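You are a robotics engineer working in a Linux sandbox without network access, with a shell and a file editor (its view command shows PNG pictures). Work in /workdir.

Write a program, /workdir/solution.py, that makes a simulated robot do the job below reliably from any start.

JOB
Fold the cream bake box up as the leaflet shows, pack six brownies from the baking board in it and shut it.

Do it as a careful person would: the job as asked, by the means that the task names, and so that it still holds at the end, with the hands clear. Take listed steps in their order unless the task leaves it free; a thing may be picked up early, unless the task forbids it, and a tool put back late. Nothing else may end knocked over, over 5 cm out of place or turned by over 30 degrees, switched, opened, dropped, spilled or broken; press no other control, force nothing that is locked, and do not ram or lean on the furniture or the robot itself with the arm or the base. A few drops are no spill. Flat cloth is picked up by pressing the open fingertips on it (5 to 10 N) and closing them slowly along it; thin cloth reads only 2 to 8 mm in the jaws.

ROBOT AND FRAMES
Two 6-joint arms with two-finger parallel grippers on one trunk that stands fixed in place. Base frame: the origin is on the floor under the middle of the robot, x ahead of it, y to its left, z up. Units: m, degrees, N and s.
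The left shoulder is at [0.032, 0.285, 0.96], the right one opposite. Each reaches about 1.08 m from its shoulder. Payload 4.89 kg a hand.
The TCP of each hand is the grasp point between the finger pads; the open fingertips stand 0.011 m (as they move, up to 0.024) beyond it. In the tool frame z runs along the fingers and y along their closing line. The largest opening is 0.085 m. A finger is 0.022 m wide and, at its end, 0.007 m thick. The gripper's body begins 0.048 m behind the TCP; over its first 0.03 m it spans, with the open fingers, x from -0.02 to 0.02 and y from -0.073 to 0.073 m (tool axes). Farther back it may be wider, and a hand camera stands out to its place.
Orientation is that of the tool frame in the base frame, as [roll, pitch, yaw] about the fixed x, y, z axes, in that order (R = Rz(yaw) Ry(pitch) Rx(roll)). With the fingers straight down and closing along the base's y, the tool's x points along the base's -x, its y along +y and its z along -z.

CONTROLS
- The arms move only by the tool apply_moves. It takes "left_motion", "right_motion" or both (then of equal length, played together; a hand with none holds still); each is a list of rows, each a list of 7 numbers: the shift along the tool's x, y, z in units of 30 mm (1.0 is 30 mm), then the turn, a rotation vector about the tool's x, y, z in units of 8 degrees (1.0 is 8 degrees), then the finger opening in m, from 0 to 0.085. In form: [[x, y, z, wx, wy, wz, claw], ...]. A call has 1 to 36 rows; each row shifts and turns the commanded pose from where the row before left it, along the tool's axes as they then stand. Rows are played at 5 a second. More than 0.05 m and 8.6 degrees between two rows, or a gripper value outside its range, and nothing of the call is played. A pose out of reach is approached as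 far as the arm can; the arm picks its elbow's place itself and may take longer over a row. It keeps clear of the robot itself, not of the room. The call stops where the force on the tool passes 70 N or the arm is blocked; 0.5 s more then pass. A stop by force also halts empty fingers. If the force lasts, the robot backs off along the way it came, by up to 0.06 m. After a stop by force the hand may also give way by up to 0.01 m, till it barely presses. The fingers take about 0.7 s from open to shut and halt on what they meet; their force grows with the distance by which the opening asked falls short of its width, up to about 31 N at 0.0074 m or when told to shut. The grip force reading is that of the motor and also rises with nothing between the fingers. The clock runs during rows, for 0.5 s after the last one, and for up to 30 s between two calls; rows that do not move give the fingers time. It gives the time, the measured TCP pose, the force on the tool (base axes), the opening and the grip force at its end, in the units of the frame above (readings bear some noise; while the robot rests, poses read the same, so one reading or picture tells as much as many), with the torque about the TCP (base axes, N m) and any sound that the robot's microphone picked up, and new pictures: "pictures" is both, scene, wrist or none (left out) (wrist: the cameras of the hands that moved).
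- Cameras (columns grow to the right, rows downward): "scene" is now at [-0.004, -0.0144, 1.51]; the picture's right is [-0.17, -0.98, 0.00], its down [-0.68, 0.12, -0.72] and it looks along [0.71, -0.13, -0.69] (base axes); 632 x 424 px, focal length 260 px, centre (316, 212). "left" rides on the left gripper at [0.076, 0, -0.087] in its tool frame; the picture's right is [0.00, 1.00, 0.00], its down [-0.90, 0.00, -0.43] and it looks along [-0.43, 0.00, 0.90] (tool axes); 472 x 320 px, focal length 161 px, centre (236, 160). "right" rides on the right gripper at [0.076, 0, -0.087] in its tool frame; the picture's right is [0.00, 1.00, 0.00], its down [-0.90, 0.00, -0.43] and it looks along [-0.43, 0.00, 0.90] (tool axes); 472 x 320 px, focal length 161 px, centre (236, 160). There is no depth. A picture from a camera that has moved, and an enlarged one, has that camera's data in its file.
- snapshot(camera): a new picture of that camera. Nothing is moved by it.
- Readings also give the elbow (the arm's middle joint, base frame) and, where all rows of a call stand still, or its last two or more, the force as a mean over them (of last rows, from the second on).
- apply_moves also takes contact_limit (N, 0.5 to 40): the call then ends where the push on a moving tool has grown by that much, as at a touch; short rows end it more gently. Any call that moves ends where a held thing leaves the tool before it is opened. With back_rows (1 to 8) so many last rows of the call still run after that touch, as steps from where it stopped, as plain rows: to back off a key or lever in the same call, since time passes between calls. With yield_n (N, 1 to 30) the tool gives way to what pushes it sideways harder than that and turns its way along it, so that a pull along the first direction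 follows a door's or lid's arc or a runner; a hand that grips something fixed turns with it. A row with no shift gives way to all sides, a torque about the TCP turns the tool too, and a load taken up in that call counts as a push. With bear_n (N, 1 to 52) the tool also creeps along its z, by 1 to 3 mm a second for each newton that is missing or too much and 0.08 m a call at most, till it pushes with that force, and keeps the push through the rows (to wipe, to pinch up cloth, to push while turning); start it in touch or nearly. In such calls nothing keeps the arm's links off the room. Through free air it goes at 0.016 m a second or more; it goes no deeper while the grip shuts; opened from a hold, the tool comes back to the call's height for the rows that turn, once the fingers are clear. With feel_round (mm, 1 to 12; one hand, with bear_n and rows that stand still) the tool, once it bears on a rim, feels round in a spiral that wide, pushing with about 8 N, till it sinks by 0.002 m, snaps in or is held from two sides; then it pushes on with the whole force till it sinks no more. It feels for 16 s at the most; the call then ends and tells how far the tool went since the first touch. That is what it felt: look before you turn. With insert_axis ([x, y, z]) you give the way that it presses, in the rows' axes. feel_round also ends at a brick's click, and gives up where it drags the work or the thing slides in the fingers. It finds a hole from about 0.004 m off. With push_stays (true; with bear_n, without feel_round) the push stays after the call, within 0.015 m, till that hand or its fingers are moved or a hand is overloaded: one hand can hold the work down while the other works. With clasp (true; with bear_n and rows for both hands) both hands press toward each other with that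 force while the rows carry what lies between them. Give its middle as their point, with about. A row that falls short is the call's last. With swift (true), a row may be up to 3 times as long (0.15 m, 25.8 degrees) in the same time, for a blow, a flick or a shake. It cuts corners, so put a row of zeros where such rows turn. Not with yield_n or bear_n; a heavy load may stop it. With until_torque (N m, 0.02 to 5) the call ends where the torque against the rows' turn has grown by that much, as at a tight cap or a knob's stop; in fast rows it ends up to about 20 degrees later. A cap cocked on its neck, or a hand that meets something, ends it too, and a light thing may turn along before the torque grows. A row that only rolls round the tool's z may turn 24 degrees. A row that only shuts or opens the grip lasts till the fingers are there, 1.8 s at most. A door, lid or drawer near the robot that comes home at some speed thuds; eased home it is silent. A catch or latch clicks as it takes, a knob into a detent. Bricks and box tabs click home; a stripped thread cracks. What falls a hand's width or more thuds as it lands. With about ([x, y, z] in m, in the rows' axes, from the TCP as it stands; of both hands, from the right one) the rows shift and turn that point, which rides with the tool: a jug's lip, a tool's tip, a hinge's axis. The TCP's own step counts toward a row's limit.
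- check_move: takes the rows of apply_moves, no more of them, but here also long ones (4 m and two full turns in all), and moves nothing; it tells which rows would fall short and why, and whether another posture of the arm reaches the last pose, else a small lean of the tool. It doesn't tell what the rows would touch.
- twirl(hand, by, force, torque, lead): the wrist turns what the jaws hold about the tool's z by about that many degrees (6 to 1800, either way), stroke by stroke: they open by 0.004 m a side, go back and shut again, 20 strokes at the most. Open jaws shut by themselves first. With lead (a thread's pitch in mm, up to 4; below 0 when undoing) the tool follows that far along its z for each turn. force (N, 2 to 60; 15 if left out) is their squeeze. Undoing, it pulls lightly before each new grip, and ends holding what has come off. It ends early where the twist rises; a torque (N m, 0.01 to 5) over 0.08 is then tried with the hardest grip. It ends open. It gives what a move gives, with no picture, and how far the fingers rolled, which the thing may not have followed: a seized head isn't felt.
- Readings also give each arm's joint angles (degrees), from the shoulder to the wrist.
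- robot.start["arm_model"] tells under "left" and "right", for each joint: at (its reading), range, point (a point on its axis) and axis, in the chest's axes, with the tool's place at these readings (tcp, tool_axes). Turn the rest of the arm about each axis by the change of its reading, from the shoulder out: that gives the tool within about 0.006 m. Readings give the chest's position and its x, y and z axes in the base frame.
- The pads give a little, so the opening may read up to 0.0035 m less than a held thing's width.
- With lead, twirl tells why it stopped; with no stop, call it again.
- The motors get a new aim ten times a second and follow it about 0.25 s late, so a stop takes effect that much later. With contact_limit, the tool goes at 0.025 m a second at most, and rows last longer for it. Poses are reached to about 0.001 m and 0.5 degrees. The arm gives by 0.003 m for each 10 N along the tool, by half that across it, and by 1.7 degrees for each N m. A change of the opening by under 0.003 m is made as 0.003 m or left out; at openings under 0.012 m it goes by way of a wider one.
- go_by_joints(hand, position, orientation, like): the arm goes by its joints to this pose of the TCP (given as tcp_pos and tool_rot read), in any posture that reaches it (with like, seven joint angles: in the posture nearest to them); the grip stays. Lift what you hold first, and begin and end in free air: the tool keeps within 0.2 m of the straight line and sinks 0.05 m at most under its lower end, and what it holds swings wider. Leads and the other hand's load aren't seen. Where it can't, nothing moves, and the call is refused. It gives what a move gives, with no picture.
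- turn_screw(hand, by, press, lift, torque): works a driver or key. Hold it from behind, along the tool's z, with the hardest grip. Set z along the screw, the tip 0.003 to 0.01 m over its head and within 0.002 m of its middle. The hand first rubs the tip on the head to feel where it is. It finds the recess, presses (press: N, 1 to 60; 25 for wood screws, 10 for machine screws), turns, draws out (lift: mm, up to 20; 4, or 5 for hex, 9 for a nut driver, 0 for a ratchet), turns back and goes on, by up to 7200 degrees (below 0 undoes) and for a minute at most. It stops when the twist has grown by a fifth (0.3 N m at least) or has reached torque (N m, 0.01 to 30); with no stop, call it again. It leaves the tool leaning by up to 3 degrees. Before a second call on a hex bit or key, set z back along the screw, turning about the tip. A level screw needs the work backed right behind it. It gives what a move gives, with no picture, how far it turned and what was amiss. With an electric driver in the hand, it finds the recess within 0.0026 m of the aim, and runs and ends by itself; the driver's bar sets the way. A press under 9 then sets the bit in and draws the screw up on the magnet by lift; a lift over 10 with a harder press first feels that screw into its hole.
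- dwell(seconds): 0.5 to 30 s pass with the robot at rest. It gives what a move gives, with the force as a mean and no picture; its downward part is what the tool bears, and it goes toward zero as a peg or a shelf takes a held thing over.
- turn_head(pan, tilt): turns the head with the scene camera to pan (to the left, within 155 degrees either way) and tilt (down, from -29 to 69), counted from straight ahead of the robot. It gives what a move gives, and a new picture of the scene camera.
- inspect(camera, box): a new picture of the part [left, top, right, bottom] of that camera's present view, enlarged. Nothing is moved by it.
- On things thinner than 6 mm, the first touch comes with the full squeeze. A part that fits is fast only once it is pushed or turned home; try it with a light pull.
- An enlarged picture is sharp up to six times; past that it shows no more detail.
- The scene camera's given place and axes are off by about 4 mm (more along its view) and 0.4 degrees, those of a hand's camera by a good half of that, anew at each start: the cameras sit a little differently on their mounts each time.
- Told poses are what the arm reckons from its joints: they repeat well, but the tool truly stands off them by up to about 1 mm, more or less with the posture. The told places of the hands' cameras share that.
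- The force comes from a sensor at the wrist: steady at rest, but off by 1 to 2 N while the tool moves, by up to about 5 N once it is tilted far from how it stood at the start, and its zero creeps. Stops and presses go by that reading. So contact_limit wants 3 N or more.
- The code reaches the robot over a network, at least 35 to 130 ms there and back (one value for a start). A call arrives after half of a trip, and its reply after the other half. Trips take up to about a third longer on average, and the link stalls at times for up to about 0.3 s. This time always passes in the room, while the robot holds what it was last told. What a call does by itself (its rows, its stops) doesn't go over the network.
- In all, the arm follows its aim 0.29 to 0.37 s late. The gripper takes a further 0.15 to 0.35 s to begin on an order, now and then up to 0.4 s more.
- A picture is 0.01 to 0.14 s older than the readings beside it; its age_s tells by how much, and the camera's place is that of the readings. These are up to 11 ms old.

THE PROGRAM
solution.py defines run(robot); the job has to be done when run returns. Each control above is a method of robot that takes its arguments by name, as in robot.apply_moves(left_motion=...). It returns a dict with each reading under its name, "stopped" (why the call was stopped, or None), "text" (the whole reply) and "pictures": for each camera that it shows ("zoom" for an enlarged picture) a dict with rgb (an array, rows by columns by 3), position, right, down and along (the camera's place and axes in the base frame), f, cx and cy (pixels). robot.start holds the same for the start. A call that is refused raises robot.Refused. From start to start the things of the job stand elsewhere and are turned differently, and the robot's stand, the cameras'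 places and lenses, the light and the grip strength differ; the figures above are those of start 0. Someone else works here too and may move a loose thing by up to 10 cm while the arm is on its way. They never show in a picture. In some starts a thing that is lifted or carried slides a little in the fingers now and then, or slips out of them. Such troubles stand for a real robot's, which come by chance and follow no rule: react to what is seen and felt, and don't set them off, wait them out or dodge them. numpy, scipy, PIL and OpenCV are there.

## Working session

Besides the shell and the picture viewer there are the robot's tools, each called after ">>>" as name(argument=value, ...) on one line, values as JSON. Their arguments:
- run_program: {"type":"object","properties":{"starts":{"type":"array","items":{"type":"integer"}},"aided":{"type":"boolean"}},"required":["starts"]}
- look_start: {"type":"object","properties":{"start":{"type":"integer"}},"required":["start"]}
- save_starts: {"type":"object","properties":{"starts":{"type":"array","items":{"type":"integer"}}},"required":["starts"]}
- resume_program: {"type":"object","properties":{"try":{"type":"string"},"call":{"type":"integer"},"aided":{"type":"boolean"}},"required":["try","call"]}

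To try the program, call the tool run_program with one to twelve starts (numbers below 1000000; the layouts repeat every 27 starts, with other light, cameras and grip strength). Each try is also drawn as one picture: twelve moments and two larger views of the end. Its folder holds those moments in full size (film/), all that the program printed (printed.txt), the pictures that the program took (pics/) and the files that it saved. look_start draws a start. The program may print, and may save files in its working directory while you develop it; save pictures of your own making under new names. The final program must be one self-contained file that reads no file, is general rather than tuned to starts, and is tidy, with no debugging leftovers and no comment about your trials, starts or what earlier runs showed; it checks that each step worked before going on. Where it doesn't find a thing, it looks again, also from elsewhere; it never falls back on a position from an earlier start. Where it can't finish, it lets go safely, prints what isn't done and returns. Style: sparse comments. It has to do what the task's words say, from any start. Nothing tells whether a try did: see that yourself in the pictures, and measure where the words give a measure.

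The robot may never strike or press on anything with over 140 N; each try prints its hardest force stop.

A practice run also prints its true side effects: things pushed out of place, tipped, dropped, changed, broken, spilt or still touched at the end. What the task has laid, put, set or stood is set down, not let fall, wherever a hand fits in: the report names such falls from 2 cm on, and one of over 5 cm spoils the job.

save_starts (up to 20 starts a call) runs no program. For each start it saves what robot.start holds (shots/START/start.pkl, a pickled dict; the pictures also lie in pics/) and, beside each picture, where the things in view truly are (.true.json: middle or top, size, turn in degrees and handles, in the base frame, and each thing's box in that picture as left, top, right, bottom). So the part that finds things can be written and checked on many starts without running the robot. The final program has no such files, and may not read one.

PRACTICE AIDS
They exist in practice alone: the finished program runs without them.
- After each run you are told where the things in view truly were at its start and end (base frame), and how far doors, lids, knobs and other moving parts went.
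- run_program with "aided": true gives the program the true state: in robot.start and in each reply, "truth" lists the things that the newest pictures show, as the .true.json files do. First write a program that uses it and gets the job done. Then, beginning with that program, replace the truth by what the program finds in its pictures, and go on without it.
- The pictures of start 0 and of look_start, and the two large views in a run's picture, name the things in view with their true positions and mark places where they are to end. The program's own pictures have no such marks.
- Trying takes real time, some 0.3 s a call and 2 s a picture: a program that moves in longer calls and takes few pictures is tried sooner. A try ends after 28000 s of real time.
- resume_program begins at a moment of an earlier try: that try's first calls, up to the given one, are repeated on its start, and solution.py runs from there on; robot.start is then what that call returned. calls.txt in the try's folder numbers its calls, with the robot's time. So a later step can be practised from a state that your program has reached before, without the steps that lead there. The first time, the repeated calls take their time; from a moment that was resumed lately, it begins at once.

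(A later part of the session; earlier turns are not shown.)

```bash
cd /workdir && wc -l src/*.py && cat src/c_robot.py && cat src/e_job.py
```

```text
  110 src/a_geometry.py
  451 src/b_vision.py
  202 src/c_robot.py
  184 src/d_strokes.py
  572 src/e_job.py
  275 src/f_pack.py
 1794 total
# ---------------------------------------------------------------- arms and cameras

JOINTS = [0, 1, 3, 4, 5, 6]
ROWS = 36
HAND_CAMERA = vec(76, 0, -87)
REST = {LEFT: Pose((520, 580, 1020), DOWN, 0), RIGHT: Pose((500, -600, 1020), DOWN, 0)}
BALL = unit([(x, y, z) for x in (-1, 0, 1) for y in (-1, 0, 1) for z in (-1, 0, 1) if x or y or z])


class Arm:
    """One arm's kinematics, with a margin at the ends of its joints."""

    def __init__(self, model, chest):
        self.zero = vec(*model['at'])[JOINTS]
        self.limits = np.array(model['range'])[JOINTS] + np.outer([5, 5, 16, 5, 5, 7], [1, -1])
        self.points = (np.array(model['point'])[JOINTS] + chest) * 1000
        self.axes = unit(np.array(model['axis'])[JOINTS])
        self.tcp = (vec(*model['tcp']) + chest) * 1000
        self.tool = Rotation.from_matrix(np.transpose(model['tool_axes'])).as_matrix()

    def forward(self, joints):
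        R, shift, points, directions = np.eye(3), np.zeros(3), [], []
        turns = Rotation.from_rotvec(self.axes * (joints - self.zero)[:, None], degrees=True).as_matrix()
        for point, axis, step in zip(self.points, self.axes, turns):
            points.append(R @ point + shift)
            directions.append(R @ axis)
            R = R @ step
            shift = points[-1] - R @ point
        return R @ self.tcp + shift, R @ self.tool, np.array(points), np.array(directions)

    def follows(self, joints, path, clear):
        """Whether the arm can follow the path, with its wrist joints only in places that are clear."""
        last, wrists = Pose(*self.forward(joints)[:2], 0), []
        for goal in path:
            for pose in between(last, goal, 60, 15):
                for _ in range(12):
                    p, R, points, directions = self.forward(joints)
                    miss = np.r_[(pose.p - p) / 300, Rotation.from_matrix(pose.R @ R.T).as_rotvec()]
                    if np.abs(miss).max() < 3e-3:
                        break
                    slope = np.vstack([np.cross(directions, p - points).T / 300, directions.T])
                    step = slope.T @ np.linalg.solve(slope @ slope.T + 1e-4 * np.eye(6), miss)
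                    joints = np.clip(joints + np.degrees(step) * min(1, 0.4 / np.abs(step).max()), *self.limits.T)
                else:
                    return False
                wrists += list(points[3:5])
            last = goal
        return clear(np.array(wrists))


def finger_solids(pose):
    """Corner points of convex solids that cover a gripper's fingers and their links."""
    half, tip = pose.gap / 2, finger_reach(pose.gap)
    fingers = [(12, half - 1, half + 8, tip + 1), (12, half - 1, half + 15, tip - 38)]
    links = [(20, half - 4, half + 18, tip - 38), (20, 0, half / 2 + 56, -66), (20, 0, 45, -76)]
    return [np.array([(s * x, side * y, z) for x, *ys, z in levels for y in ys for s in (-1, 1)]) @ pose.R.T + pose.p
            for levels in (fingers, links) for side in (-1, 1)]


def hand_gap(pose, points):
    """Roughly how far the points keep from the gripper and its camera."""
    local = (points - pose.p) @ pose.R
    back, levels = finger_reach(pose.gap) - local[:, 2], (0, 37, 38, 51, 87)
    width = np.interp(back, levels, (11, 11, 20, 20, 20))
    thickness = np.interp(back, levels, vec(7, 13, 18, 32, 61) + pose.gap / 2 * vec(1, 1, 1, 0.85, 0.3))
    gripper = np.max([np.abs(local[:, 0]) - width, np.abs(local[:, 1]) - thickness, -back], axis=0)
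    return min(gripper.min(), np.linalg.norm(local - HAND_CAMERA, axis=1).min() - 28)


class Hands:
    def __init__(self, robot, clear):
        self.robot, self.reply, self.clear = robot, robot.start, clear
        self.arms = {hand: Arm(robot.start['arm_model'][hand], robot.start['chest position']) for hand in HANDS}
        self.aim = {hand: self.pose(hand) for hand in HANDS}
        self.rest_joints = {}
        self.pressing = {}
        self.laden = None
        self.clicks = 0

    def pose(self, hand):
        R = Rotation.from_euler('xyz', self.reply[hand + '_tool_rot'], degrees=True).as_matrix()
        gap = np.clip(self.reply[hand + '_finger_gap'] * 1000, 0, 85)
        return Pose(vec(*self.reply[hand + '_tcp_pos']) * 1000, R, gap)

    def force(self, hand):
        return vec(*self.reply[hand + '_wrist_force'])

    def joints(self, hand):
        return vec(*self.reply[hand + '_joint angles'])[JOINTS]

    def solids(self, hand):
        pose, points = self.pose(hand), self.arms[hand].forward(self.joints(hand))[2]
        palm, stalk, lens = pose.p + np.array([(0, 0, -110), (30, 0, -95), (85, 0, -100)]) @ pose.R.T
        limbs = [(*points[2:4], 55), (*points[3:5], 62), (*points[4:6], 62), (points[5], palm, 48), (stalk, lens, 28)]
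        return finger_solids(pose) + [np.vstack([a + BALL * radius, b + BALL * radius]) for a, b, radius in limbs]

    def rows(self, hand, path):
        rows = []
        for a, b in zip([self.aim[hand], *path], path):
            swing = Rotation.from_matrix(a.R.T @ b.R).as_rotvec(degrees=True)
            rows.append([float(value) for value in (*a.R.T @ (b.p - a.p) / 30, *swing / 8, b.gap / 1000)])
        return rows

    def could(self, hand, path):
        """Whether the arm could follow the path from its rest pose."""
        return self.arms[hand].follows(self.rest_joints[hand], path, self.clear)

    def allowed(self, *turns):
        """Whether the robot finds no fault with these (hand, path) turns, made one after the other."""
        rows = {hand: [] for hand, _ in turns}
        for k, (hand, path) in enumerate(turns):
            room = (ROWS - len(rows[hand])) // (len(turns) - k)
            steps = self.rows(hand, [path[int(i)] for i in np.linspace(0, len(path) - 1, min(len(path), room))])
            for other in rows:
                rows[other] += steps if other == hand else [[0.0] * 6 + (rows[other] or steps)[-1][6:]] * len(steps)
        try:
            return 'fall short' not in self.robot.check_move(**{hand + '_motion': rows[hand] for hand in rows})['text']
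        except self.robot.Refused:
            return True

    def can(self, hand, path):
        """Whether the arm can follow the path from where it is."""
        return self.arms[hand].follows(self.joints(hand), path, self.clear) and self.allowed((hand, path))

    def go(self, paths, guard=None):
        """Play the hands' paths together. A guarded move is slow and takes a touch of `guard` newtons for a mishap."""
        rows = {}
        for hand, path in {**{hand: [pose] for hand, pose in self.pressing.items()}, **paths}.items():
            rows[hand] = [pose for a, b in zip([self.aim[hand], *path], path)
                          for pose in between(a, b, b.pace, min(8, 0.57 * b.pace))]
        count = max(map(len, rows.values()))
        rows = {hand: path + path[-1:] * (count - len(path)) for hand, path in rows.items()}
        for first in range(0, count, ROWS):
            part = {hand: path[first:first + ROWS] for hand, path in rows.items()}
            motions = {hand + '_motion': self.rows(hand, path) for hand, path in part.items()}
            self.reply = self.robot.apply_moves(**motions, **({'contact_limit': guard} if guard else {}))
            self.clicks += sum(line.count('click') for line in re.findall(r'heard:.*', self.reply['text']))
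            self.aim.update({hand: path[-1] for hand, path in part.items()})
            why = self.reply['stopped']
            if not why and 'out of reach' not in self.reply['text']:
                continue
            stop = re.search(r'row (\d+)', self.reply['text'])
            row = min(int(stop.group(1)) if stop else 1, len(next(iter(part.values())))) - 1
            for hand, path in part.items():
                if why or hand in paths:
                    self.aim[hand] = self.pose(hand).opened(path[row].gap)
            if not why or 'left the tool' not in why:
                raise Trouble(why or 'a pose was out of reach')
            if self.laden:
                raise Trouble('a held thing left the fingers')
            return self.go({hand: path[first + row:] for hand, path in rows.items()}, guard)

    def grip_softly(self, hand, pose):
        """Close on a soft thing and wait till the jaws, which may hunt for a while, hold it steadily."""
        self.go({hand: [pose] * 2})
        readings = []
        for _ in range(8):
            self.reply = self.robot.dwell(seconds=0.5)
            readings.append((self.pose(hand).gap, self.reply[hand + '_grasp_force']))
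            gaps, forces = np.transpose(readings[-2:])
            if len(gaps) == 2 and np.ptp(gaps) < 0.7 and abs(gaps[1] - pose.gap) < 2.5 and 0.3 < min(forces) < 5:
                return
        raise Trouble('the grip does not settle')

    def way_home(self, hand, start, gap):
        """From start to the rest pose; round the longer way where the shorter would wind the wrist to its end."""
        rest = REST[hand].opened(gap)
        midway = start.R @ Rotation.from_rotvec(Rotation.from_matrix(start.R.T @ rest.R).as_rotvec() / 2).as_matrix()
        unwound = self.arms[hand].forward((self.joints(hand) + self.rest_joints[hand]) / 2)[1]
        return [rest] if np.trace(midway.T @ unwound) > 1 else [Pose((start.p + rest.p) / 2, unwound, gap), rest]

    def swing_home(self, hand):
        """Go to the rest pose joint by joint."""
        position, like = (REST[hand].p / 1000).tolist(), np.insert(self.rest_joints[hand], 2, 0).tolist()
        self.reply = self.robot.go_by_joints(hand=hand, position=position, orientation=[180, 0, 180], like=like)
        self.aim[hand] = self.pose(hand).opened(self.aim[hand].gap)


class Eyes:
    def __init__(self, robot, hands):
        self.robot, self.hands = robot, hands
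        self.mounts = {camera: np.zeros(6) for camera in ('scene', *HANDS)}
        self.wide = None

    def picture(self, data, camera):
        return Picture(data, self.mounts[camera], [solid for hand in HANDS for solid in self.hands.solids(hand)])

    def snap(self, camera):
        picture = self.picture(self.robot.snapshot(camera=camera)['pictures'][camera], camera)
        if camera == 'scene':
            self.wide = picture
        return picture

    def zoom(self, points, margin):
        """The scene camera's enlarged view of these points and margin mm around them."""
        pixels = self.wide.project(points[:, None] + BALL * margin).reshape(-1, 2)
        low = np.clip(pixels.min(0), 0, self.wide.size - 20)
        high = np.clip(pixels.max(0), low + 20, self.wide.size)
        reply = self.robot.inspect(camera='scene', box=[int(value) for value in (*low, *high)])
        return self.picture(reply['pictures']['zoom'], 'scene')


# ---------------------------------------------------------------- ways to make each fold
# Each gives (hand, stroke) pairs, the best first. A hand works on its own side of the box.

def either_way(stroke, toward):
    """The stroke with the hand camera on one side and on the other, the one facing `toward` first."""
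    return sorted((stroke, [pose.rolled() for pose in stroke]), key=lambda way: -way[0].R[:, 0] @ toward)


def side_of(box, table, hand):
    """The sign of the box's x on this hand's side."""
    return 1 if SIDE[hand] * box.R[:, 0] @ table.R[:, 1] > 0 else -1


def pin_ways(box, table, hand, at):
    for tilt, swing in ((25, 0), (35, 0), (35, 25), (35, -25)):
        toward = table.R @ turn(UP, swing * SIDE[hand]) @ Y * SIDE[hand]
        yield hand, either_way(press_stroke(box, at, toward @ box.R, tilt, 44, 16), UP)[0]


def first_side_ways(box, table, along, top):
    stroke = crease_stroke(box, (-86.5, along), -X, 51.5, top, 25)
    return [(hand, way) for hand in HANDS for way in either_way(stroke, -SIDE[hand] * table.R[:, 1])]


def crease_ways(box, table, s, *crease):
    hand = max(HANDS, key=lambda hand: s * side_of(box, table, hand))
    return [(hand, way) for way in either_way(crease_stroke(box, *crease), -table.R[:, 0])]


def ear_ways(box, table, s, t):
    hand = max(HANDS, key=lambda hand: s * side_of(box, table, hand))
    return [(hand, way) for way in either_way(ear_stroke(box, s, t), -table.R[:, 0])]


def lift_ways(box, table, hinge, out, *lift):
    return [(hand, way) for rise in (42, 54) for hand in (RIGHT, LEFT) for way in either_way(
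        lift_stroke(box, hinge, out, side_of(box, table, hand) * X, rise, *lift), -table.R[:, 0])]


def twist_ways(box, table, front):
    return [(hand, way) for hand in (RIGHT, LEFT) for lean in (20, 0)
            for way in either_way(twist_stroke(box, front, -lean * side_of(box, table, hand)), -box.R[:, 0])]


def roll_ways(box, table):
    return [(hand, way) for hand in (RIGHT, LEFT) for lean in (15, 0)
            for way in either_way(roll_stroke(box, -lean * side_of(box, table, hand)), -box.R[:, 0])]


# ---------------------------------------------------------------- the job

DEPTH = 378
SQUEEZE = 4.5
FLAP_ROOM = -69
PACKED = {'z': TABLE + 3}
LOW, HIGH = TABLE + 42, TABLE + 63
TRAY_PIN, LID_PIN, LIFT_PIN = (0, 27, 3), (0, 208, 3), (0, -5, 3)
SIDES = [('side', s) for s in (-1, 1)]
WINGS = [('wing', s) for s in (-1, 1)]
LID_RANGES = {'back': (10, 95), 'lid': (-10, 95), **dict.fromkeys(WINGS, (10, 95))}
EARS = [('ear', s, t) for s in (-1, 1) for t in (1, -1)]


def gap_to(points, state, size):
    return np.linalg.norm(np.maximum(np.abs(frame_of(state).local(points)[..., :2]) - vec(*size) / 2, 0), axis=-1).min()


def apart(a, b):
    """How far the box's far corners lie apart in two states."""
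    return distance(a, b) + 2.5 * abs(wrap(a['yaw'] - b['yaw']))


def overbend(attempt):
    return min(168 + 5 * attempt, 178)


def inside(brownie):
    return brownie['z'] == PACKED['z']


class Job:
    def __init__(self, robot):
        self.robot = robot
        self.hands = Hands(robot, self.clears)
        self.eyes = Eyes(robot, self.hands)
        self.box = {'x': 820.0, 'y': 120.0, 'z': TABLE, 'yaw': 0.0, **{hinge: 0.0 for hinge in CARD.hinges}}
        self.loose, self.former, self.unknown, self.close = set(), {}, {}, None
        self.table = self.board = self.stand = self.pinned_at = None
        self.brownies, self.packed = [], []
        self.blocked = self.lid_home = False

    @property
    def frame(self):
        return frame_of(self.box)

    # ---- moving

    def clears(self, wrists):
        """Whether an arm's wrist joints keep clear of the table and of what lies on it."""
        if not self.board:
            return wrists[:, 2].min() > TABLE + 120
        depth, _, height = self.table.local(wrists).T
        low = wrists[height < 115]
        return np.hypot(np.minimum(depth, 0), height).min() > 79 and (not len(low) or self.clearance(low) > 70)

    def raised(self, pose):
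        height = max(CARD.points(self.box)[:, 2].max() + 55, TABLE + 110)
        return Pose(pose.p + UP * max(0, height - pose.p[2]), pose.R, pose.gap)
< truncated lines 319-486 >
...find_box([self.zoom(110)], 110)
        return support > 0.55 and apart(state, self.box) < 5

    def check_box(self):
        if not self.box_in_place():
            raise Trouble('the box has been moved')

    def find_blank(self, mounts, pictures=()):
        """Fit the flat blank and these cameras' mounts to each other."""
        state, support = fit(CARD, card_look, self.box, [self.zoom(40), *pictures], {'x': 30, 'y': 30, 'yaw': 10},
                             (24, 18, 12, 8, 6, 4, 2.5, 2.5), mounts)
        if support > 0.75:
            self.box = state
        return support > 0.75

    def calibrate(self):
        """Find the blank and correct all three cameras on it."""
        mounts = [(self.eyes.mounts['scene'], vec(4, 4, 10, 0.4, 0.4, 0.4))]
        mounts += [(self.eyes.mounts[hand], vec(2.3, 2.3, 5, 0.25, 0.25, 0.25)) for hand in HANDS]
        pan, tilt = self.robot.start['head pan, tilt']
        for extra in (0, 0, 0, 20, -20):
            if extra:
                self.robot.turn_head(pan=pan + extra, tilt=tilt)
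            for mount, _ in mounts:
                mount[:] = 0
            self.box = search_card(self.box, self.eyes.snap('scene'), 320)
            if self.find_blank(mounts[:1]):
                pictures = []
                for hand, along in ((LEFT, 250), (RIGHT, -130)):
                    point = self.frame.world((0, along, 0))
                    pictures += [self.view(hand, point, *view) for view in ((-65, 300), (0, 170), (65, 300))]
                    self.park()
                if self.box_in_place() and self.find_blank(mounts, filter(None, pictures)):
                    return
        raise Trouble('the blank is not to be seen')

    def floor_at(self, point):
        if np.abs(self.frame.local(point)[:2]).max() < 86:
            return TABLE + 3
        return TABLE + 10 * (gap_to(point, self.board, (150, 250)) == 0)

    def board_pictures(self):
        """Views of the places where the board may be, each with a guess and the distance within which to search."""
        self.park()
        wide = self.eyes.snap('scene')
        guesses = [self.board] if self.board else []
        guesses += [at_frame(self.box, self.table.child(200, along, 0)) for along in (-300, 300)]
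        for guess in guesses:
            board, share = find_board(wide, guess, 260, self.box)
            if share > 0.45:
                yield self.eyes.zoom(np.vstack(BOARD.polygons(board)), 110), board, 24
        for guess in guesses:
            yield from ((picture, guess, 200) for picture in self.from_above(frame_of(guess).origin, 340))

    def beside_box(self, picture):
        picture.brown[picture.cover(CARD.polygons(self.box))] = 0
        return picture

    def find_goods(self):
        """Find the board and the brownies on it and around it."""
        for picture, guess, reach in self.board_pictures():
            board, share = find_board(picture, guess, reach, self.box)
            if share > 0.35:
                self.board = board
                found = find_brownies(self.beside_box(picture), self.table, self.floor_at)
                self.brownies = found[:6 - len(self.packed)]
                return
        raise Trouble('the baking board is not to be seen')

    def table_pictures(self, guess):
        yield self.eyes.snap('scene')
        yield from self.from_above(guess.origin, 400)

    def find_table(self):
        guess = Frame(self.box['x'] - 130, self.box['y'], TABLE, 0)
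        for picture in self.table_pictures(guess):
            rough, _ = find_table_edge(picture, guess, 190, 60, 5, self.box)
            closer = self.eyes.zoom(rough.world([(0, -450, 0), (0, 450, 0)]), 40)
            edge, clear = find_table_edge(closer, rough, 14, 2, 1, self.box)
            if clear > 0.05:
                self.table = edge.child(0, edge.local((600, 40, TABLE))[1], 0)
                return
        raise Trouble("the table's edge is not to be seen")

    def survey(self):
        self.hands.go({hand: [REST[hand]] for hand in HANDS})
        self.hands.rest_joints = {hand: self.hands.joints(hand) for hand in HANDS}
        self.calibrate()
        self.find_table()
        self.find_goods()

    # ---- moving the box

    def clearance(self, points):
        gaps = [gap_to(points, state, (43, 52)) for state in self.brownies]
        return min([gap_to(points, self.board, (150, 250)), *gaps])

    def station(self, depth, yaw, folds=()):
        """A place along the table's edge that leaves room for the hands and lets them make these folds."""
        outline = self.frame.local(CARD.points(self.box))
        ears = vec(*[(x, y, 0) for x in (-225, -180, 180, 225) for y in range(70, 190, 10)])
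        places = [place for place in (self.table.child(depth, along, yaw) for along in range(-100, 500, 20))
                  if self.clearance(place.world(outline)) > 25
                  and (yaw > -45 or all(gap_to(place.world(ears), state, (43, 52)) > 0 for state in self.brownies))
                  and self.table.local(place.origin)[1] > self.table.local(frame_of(self.board).origin)[1]]
        best = -1, None
        for place in sorted(places, key=lambda place: abs(self.table.local(place.origin)[1]))[:16]:
            count = sum(bool(fold(place)) for fold in folds)
            if count > best[0]:
                best = count, place
            if count == len(folds):
                break
        if not best[1]:
            raise Trouble('there is no room for the box')
        return best[1]

    def way_to(self, goal):
        """The frames through which the box slides to goal, clear of the things on the table."""
        start, table = self.frame, self.table
        outline = start.local(CARD.points(self.box))[::3]
        a, b, swing = table.local(start.origin), table.local(goal.origin), wrap(goal.yaw - start.yaw)
        deepest = max(DEPTH, table.local(start.world(outline))[:, 0].max())
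        room = min(12, self.clearance(start.world(outline)))
        frames = []
        for t in span(0, 1, 1 / max(abs(swing) / 6, np.linalg.norm(b - a) / 20, 1)):
            (depth, along, _), yaw = a + (b - a) * t, start.yaw + swing * t - table.yaw
            depth -= max(0, table.local(table.child(depth, along, yaw).world(outline))[:, 0].max() - deepest)
            places = [table.child(depth, along + extra, yaw) for extra in range(0, 200, 4)]
            frames.append(next((place for place in places if self.clearance(place.world(outline)) >= room), places[0]))
        return frames

    def drag(self, goal):
        """Slide the flat blank under two fingertips."""
        def ways():
            frames, toward = self.way_to(Frame(*goal.origin, self.box['yaw'])), -self.table.R[:, 0] @ self.frame.R
            for tilt, hand in itertools.product((0, 15, 30), HANDS):
                hover, near, pressed = press_stroke(self.frame, (10, 30, 3), toward, tilt, 70, 5)
                slide = slow(12, [pressed + 1.05 * (frame.origin - self.frame.origin) for frame in frames])
                yield from ((hand, way) for way in either_way([hover, near, pressed, *slide], -X))

        hand, (near, *slide) = self.approach(ways())
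        self.hands.go({hand: [near]}, guard=7)
        self.hands.go({hand: slide})
        self.box = at_frame(self.box, Frame(*goal.origin, self.box['yaw']))
        self.park()
        self.look()

    def carry(self, goal):
        """Pinch a side wall and slide the box to goal."""
        def ways():
            frames = [self.frame, *self.way_to(goal), goal]
            walls = [s for _, s in SIDES if self.box['side', s] > 60]
            for lean, hand, s in itertools.product((0, 20, -20), HANDS, walls):
                stroke = carry_stroke(frames, s, lean)
                yield from ((hand, way) for way in either_way(stroke, -X))

        hand, (down, pinch, *slide, release, up) = self.approach(ways())
        self.hands.go({hand: [down]}, guard=7)
        self.hands.go({hand: [pinch] * 2})
        if not 1 < self.hands.pose(hand).gap < 6:
            raise Trouble('the wall is not between the fingers')
        self.hands.laden = hand
        self.hands.go({hand: slide})
        self.hands.laden = None
        self.box = at_frame(self.box, goal)
        self.hands.go({hand: [release, release, up]})
        self.park()
        self.look()

    def stands_well(self):
        depth, yaw = self.stand
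        return (abs(self.table.local(self.frame.origin)[0] - depth) < 15
                and abs(wrap(self.box['yaw'] - self.table.yaw - yaw)) < 8)

    def move_box(self, depth, yaw, folds=()):
        """Stand the box so far from the table's edge and turned so."""
        self.unpin()
        self.find_goods()
        self.stand, goal = (depth, yaw), self.station(depth, yaw, folds)
        self.repeat('moving the box', lambda: apart(self.box, at_frame(self.box, goal)) < 12,
                    lambda _: self.carry(goal))

    # ---- folding

    def fold_side(self, s, ways, at):
        side, ears = ('side', s), [ear for ear in EARS if ear[1] == s]
        self.fold(ways, at, {side: 85, **dict.fromkeys(ears, -28)}, {side: (0, 92), **dict.fromkeys(ears, (-60, 10))})

    def fold_first_side(self, attempt):
        """Pull the blank to the table's edge till a side overhangs it, and fold that side."""
        yaw, outline = wrap(self.box['yaw'] - self.table.yaw), self.frame.local(CARD.points(self.box))
        along = 1.3 * yaw
        at = 30, along / 2, 3

        def ways(box):
            return first_side_ways(box, self.table, along, overbend(attempt))

        def overhangs():
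            shift = self.table.local(self.frame.origin) - self.table.local(goal.origin)
            return -14 < shift[0] < 10 and abs(shift[1]) < 10

        self.unpin()
        depth, now, _ = self.table.local(self.frame.origin)
        depth -= self.table.local(self.frame.world((-120, along, 0)))[0] + 34
        places = [self.table.child(depth, now + extra, yaw) for extra in sorted(range(-200, 201, 20), key=abs)]
        places = [place for place in places if self.clearance(place.world(outline)) > 12]
        goal = next(filter(self.can_fold(ways, at), places), None)
        if not goal:
            raise Trouble('there is no room for the blank')
        self.repeat('pulling the blank to the edge', overhangs, lambda _: self.drag(goal))
        self.fold_side(-1, ways, at)

    def second_side_ways(self, top):
        return lambda box: crease_ways(box, self.table, 1, (86.5, -50), X, 51.5, top, 25)

    def ear_ways(self, ear):
        return lambda box: ear_ways(box, self.table, *ear[1:])

    def front_ways(self, box):
        return lift_ways(box, self.table, (0, -91.5), -Y, 91.5, 30, 88, 0, 40)

    def fold_sides(self):
        self.repeat('folding a side', lambda: self.box['side', -1] > 76, self.fold_first_side)
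        folds = [self.second_side_ways(168), *map(self.ear_ways, EARS), self.front_ways,
                 lambda box: twist_ways(box, self.table, 36), lambda box: roll_ways(box, self.table)]
        self.move_box(15, -90, [self.can_fold(ways, TRAY_PIN) for ways in folds])
        self.repeat('folding a side', lambda: self.box['side', 1] > 76,
                    lambda attempt: self.fold_side(1, self.second_side_ways(overbend(attempt)), TRAY_PIN))

    def fold_ears(self):
        for ear in EARS:
            self.repeat('folding an ear', lambda: self.box[ear] > 68,
                        lambda _: self.fold(self.ear_ways(ear), TRAY_PIN, {ear: 92}, {ear: (-50, 130)}))

    def fold_front(self):
        def step(_):
            creased = self.box['top'] + self.box['inner'] > 35
            self.repeat('lifting the front wall', lambda: self.box['front'] > (25 if creased else 31),
                        lambda _: self.fold(self.front_ways, TRAY_PIN, {'front': 40}, {'front': (0, 80)}), 3)
            if not creased:
                self.fold(lambda box: twist_ways(box, self.table, self.box['front']), TRAY_PIN,
                          {'front': 38, 'top': 49}, {'front': (10, 70), 'top': (0, 90)})
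            rolled = {'front': 90, 'top': 80, 'inner': 100, **dict.fromkeys(SIDES + EARS, 90)}
            self.fold(lambda box: roll_ways(box, self.table), TRAY_PIN, rolled,
                      {'front': (0, 100), 'inner': (0, 130), 'top': (0, 110)}, (0, -50, 50))

        self.repeat('rolling the front wall', lambda: self.box['front'] > 80, step, 6)

    def seat_front(self):
        def ways(stroke, *options):
            return [(hand, way) for option in options for hand in (RIGHT, LEFT)
                    for way in either_way(stroke(self.frame, *option), -self.table.R[:, 1])]

        def work(ways):
            hand, (near, *rest) = self.approach(ways)
            self.hands.go({hand: [near]}, guard=7)
            self.hands.go({hand: rest})
            self.park()

        def step(attempt):
            if attempt:
                work(ways(squeeze_stroke, *(((0, 45, -45)[attempt % 3], lean) for lean in (0, 15, -15))))
            work(ways(seat_stroke, (-X, 0), (-X, 15)))
            self.box.update(front=90, top=90, inner=90)
            self.loose -= {'front', 'top', 'inner'}
            self.look()

        self.move_box(150, 0)
        self.repeat('locking the front wall', lambda: self.hands.clicks >= 2 and self.box['top'] == 90, step, 5)

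    def fold_lid_flaps(self):
        def flap_ways(top):
            return lambda box: lift_ways(box, self.table, (0, 315.3), Y, 70, 27, top, 15, 70)

        def wing_ways(s, top):
            return lambda box: crease_ways(box, self.table, s, (s * 82.1, 277), s * X, 42.4, top, 1)

        folds = [self.can_fold(ways, LID_PIN) for ways in (flap_ways(165), wing_ways(-1, 95), wing_ways(1, 95))]
        self.move_box(245, 90, folds)
        self.repeat("folding the lid's flap", lambda: self.box['flap'] > 84,
                    lambda attempt: self.fold(flap_ways(overbend(attempt) - 3), LID_PIN,
                                              {'flap': 92}, {'flap': (0, 120)}))
        # The wings keep most of their spring: it is their rub on the side walls that holds the lid shut.
        for wing in WINGS:
            self.repeat('folding a wing', lambda: self.box[wing] > 33,
                        lambda _: self.fold(wing_ways(wing[1], 95), LID_PIN, {wing: 46}, {wing: (0, 90)}))

    def lid_ways(self, box, hands=(RIGHT, LEFT), top=66, rises=(42, 55), start=-5):
        return [(hand, way) for rise in rises for hand in hands for way in either_way(
            crease_stroke(box, (25 * side_of(box, self.table, hand), 91.5), Y, 223, top, 25, rise, start),
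            SIDE[hand] * self.table.R[:, 1])]

    def raise_lid(self):
        unknown = {'back': (0, 60), 'lid': (-10, 20)}
        self.repeat('raising the lid', lambda: self.box['back'] + self.box['lid'] > 12,
                    lambda _: self.fold(self.lid_ways, LIFT_PIN, {'back': 22, 'lid': 0}, unknown))
```

```bash
cd /workdir && sed -n 85,290p src/e_job.py
```

```text
        self.eyes = Eyes(robot, self.hands)
        self.box = {'x': 820.0, 'y': 120.0, 'z': TABLE, 'yaw': 0.0, **{hinge: 0.0 for hinge in CARD.hinges}}
        self.loose, self.former, self.unknown, self.close = set(), {}, {}, None
        self.table = self.board = self.stand = self.pinned_at = None
        self.brownies, self.packed = [], []
        self.blocked = self.lid_home = False

    @property
    def frame(self):
        return frame_of(self.box)

    # ---- moving

    def clears(self, wrists):
        """Whether an arm's wrist joints keep clear of the table and of what lies on it."""
        if not self.board:
            return wrists[:, 2].min() > TABLE + 120
        depth, _, height = self.table.local(wrists).T
        low = wrists[height < 115]
        return np.hypot(np.minimum(depth, 0), height).min() > 79 and (not len(low) or self.clearance(low) > 70)

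    def raised(self, pose):
        height = max(CARD.points(self.box)[:, 2].max() + 55, TABLE + 110)
        return Pose(pose.p + UP * max(0, height - pose.p[2]), pose.R, pose.gap)

    def park(self, *hands):
        ups = {hand: self.raised(self.hands.aim[hand]) for hand in hands or HANDS if hand not in self.hands.pressing}
        self.hands.go({hand: [up, *self.hands.way_home(hand, up, up.gap)] for hand, up in ups.items()})

    def from_air(self, stroke):
        return [self.raised(stroke[0]), *stroke]

    def could(self, hand, stroke):
        return self.hands.could(hand, self.from_air(stroke))

    def route(self, hand, stroke):
        """A way through free air to the start of a stroke that the arm can then follow, or None."""
        up, entry = self.raised(self.hands.aim[hand]), stroke[0]
        for detour in ([], self.hands.way_home(hand, up, entry.gap)):
            route = [up, up.opened(entry.gap), *detour, self.raised(entry), entry]
            if self.hands.can(hand, route + stroke[1:]):
                return route

    def reach(self, ways):
        """Go to the start of the first way that can be followed; returns its hand and the rest of its stroke."""
        for hand, stroke in ways:
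            route = self.route(hand, stroke)
            if route:
                self.hands.go({hand: route})
                return hand, stroke[1:]
        raise Trouble('the place is out of reach')

    def approach(self, ways):
        """Like reach, and make sure that the box has not been moved meanwhile."""
        way = self.reach(ways)
        self.check_box()
        return way

    def let_go(self):
        """Open any hold, draw the hands back along their fingers and bring them to rest."""
        hands = self.hands
        hands.pressing, hands.laden = {}, None
        for hand in HANDS:
            aim = hands.aim[hand]
            if aim.p[2] < self.raised(aim).p[2]:
                loosened = aim.opened(max(aim.gap, 20) if hands.pose(hand).gap > aim.gap + 1.5 else aim.gap)
                with contextlib.suppress(Trouble):
                    hands.go({hand: slow(12, [loosened, loosened + aim.R[:, 2] * -45])})
        for hand in HANDS:
            try:
                self.park(hand)
            except Trouble:
                hands.swing_home(hand)

    def unpin(self):
        hands, self.hands.pressing = list(self.hands.pressing), {}
        for hand in hands:
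            self.hands.go({hand: slow(15, [self.hands.aim[hand] + 30 * UP])})
        self.park()

    def teams(self, box, ways, at):
        """The ways for one hand to hold the card down at this place that let the other make the fold."""
        for hand, stroke in ways(box):
            if self.could(hand, stroke):
                for holder, pin in pin_ways(box, self.table, OTHER[hand], at):
                    turns = (holder, self.from_air(pin)), (hand, self.from_air(stroke))
                    if self.could(holder, pin) and self.hands.allowed(*turns):
                        yield holder, pin

    def can_fold(self, ways, at):
        return lambda box: any(self.teams(box, ways, at))

    def pin(self, ways, at):
        """Hold the card down with one hand so that the other can fold it; first move the box if it stands badly."""
        self.unpin()
        if self.stand and not (self.stands_well() and any(self.teams(self.frame, ways, at))):
            self.move_box(*self.stand, [self.can_fold(ways, at)])
        hand, (near, pressed) = self.approach(self.teams(self.frame, ways, at))
        self.hands.go({hand: [near]}, guard=7)
        free = self.hands.force(hand)[2]
        self.hands.go({hand: [pressed]})
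        self.hands.pressing, self.pinned_at = {hand: pressed}, at
        if self.hands.force(hand)[2] - free < 12:
            raise Trouble('the card is not held down')
        self.check_box()

    def fold(self, ways, at, *expected):
        """Make one stroke on the pinned card, then measure the hinges that it has moved."""
        def free_ways():
            return [(hand, stroke) for hand, stroke in ways(self.frame) if hand not in self.hands.pressing]

        if not (self.hands.pressing and self.pinned_at == at and any(self.route(*way) for way in free_ways())):
            self.pin(ways, at)
        hand, stroke = self.reach(free_ways())
        self.expect(*expected)
        self.hands.go({hand: stroke})
        self.park()
        self.look()

    def repeat(self, what, done, step, tries=5):
        """Do a step till it has worked."""
        for attempt in range(tries):
            if done():
                return
            try:
                step(attempt)
            except Trouble as trouble:
                print(f'{what}: {trouble}; trying again')
                self.let_go()
                self.look()
        if not done():
            raise Trouble(f'{what} did not work')

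    # ---- looking

    def view(self, hand, point, roll, height):
        """A picture from the hand's camera over a point, or None if it cannot get there."""
        toward = unit((self.hands.arms[hand].points[0] - point) * (1, 1, 0))
        turns = [turn(np.cross(UP, toward), lean) @ turn(UP, roll) @ DOWN for lean in (0, 12, 24, 36)]
        sight = HAND_CAMERA + vec(-0.1, 0, 1) * height
        try:
            self.reach([(hand, [Pose(point - R @ sight, R, 0)]) for R in turns])
        except Trouble:
            return None
        return self.eyes.snap(hand)

    def zoom(self, margin):
        return self.eyes.zoom(np.vstack(CARD.polygons(self.box)), margin)

    def from_above(self, point, height):
        """One hand camera's picture of this point, if either hand gets there."""
        self.unpin()
        picture = next(filter(None, (self.view(hand, point, 0, height) for hand in (RIGHT, LEFT))), None)
        self.park()
        return [picture] if picture else []

    def box_pictures(self):
        """Ever wider and other views of the box, each with the distance within which to search it."""
        near = self.from_above(self.frame.world(self.close), 220) if self.close else []
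        yield [self.zoom(30), *near], 0
        self.park()
        yield [self.zoom(130)], 130
        self.unpin()
        yield [self.zoom(320)], 320
        yield [*self.from_above(self.frame.origin, 340), self.zoom(150)], 150

    def expect(self, angles, unknown, close=None):
        """Note where a stroke is to leave these hinges. The next look searches the unknown ones
        through their ranges, and sees the place `close` from near by."""
        self.former, self.unknown, self.close = {hinge: self.box[hinge] for hinge in angles}, unknown, close
        self.box.update(angles)
        self.loose.update(angles)

    def find_box(self, pictures, reach):
        guesses = [self.box, {**self.box, **self.former}] if self.former else [self.box]
        guesses += [search_card(guess, pictures[0], reach) for guess in guesses if reach]
        return max((locate_card(guess, pictures, self.loose, self.unknown) for guess in guesses),
                   key=lambda result: merit(result[0], pictures))

    def look(self):
        """Find the box and the angles of its hinges."""
        for pictures, reach in self.box_pictures():
            state, support = self.find_box(pictures, reach)
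            if support > (0.7 if reach else 0.82):
                self.box, self.former, self.unknown, self.close = state, {}, {}, None
                return
        raise Trouble('the box is not to be seen')

    def box_in_place(self):
        state, support = self.find_box([self.zoom(30)], 0)
        if support < 0.85:
            state, support = self.find_box([self.zoom(110)], 110)
        return support > 0.55 and apart(state, self.box) < 5

    def check_box(self):
        if not self.box_in_place():
            raise Trouble('the box has been moved')

    def find_blank(self, mounts, pictures=()):
        """Fit the flat blank and these cameras' mounts to each other."""
        state, support = fit(CARD, card_look, self.box, [self.zoom(40), *pictures], {'x': 30, 'y': 30, 'yaw': 10},
                             (24, 18, 12, 8, 6, 4, 2.5, 2.5), mounts)
        if support > 0.75:
            self.box = state
        return support > 0.75
```

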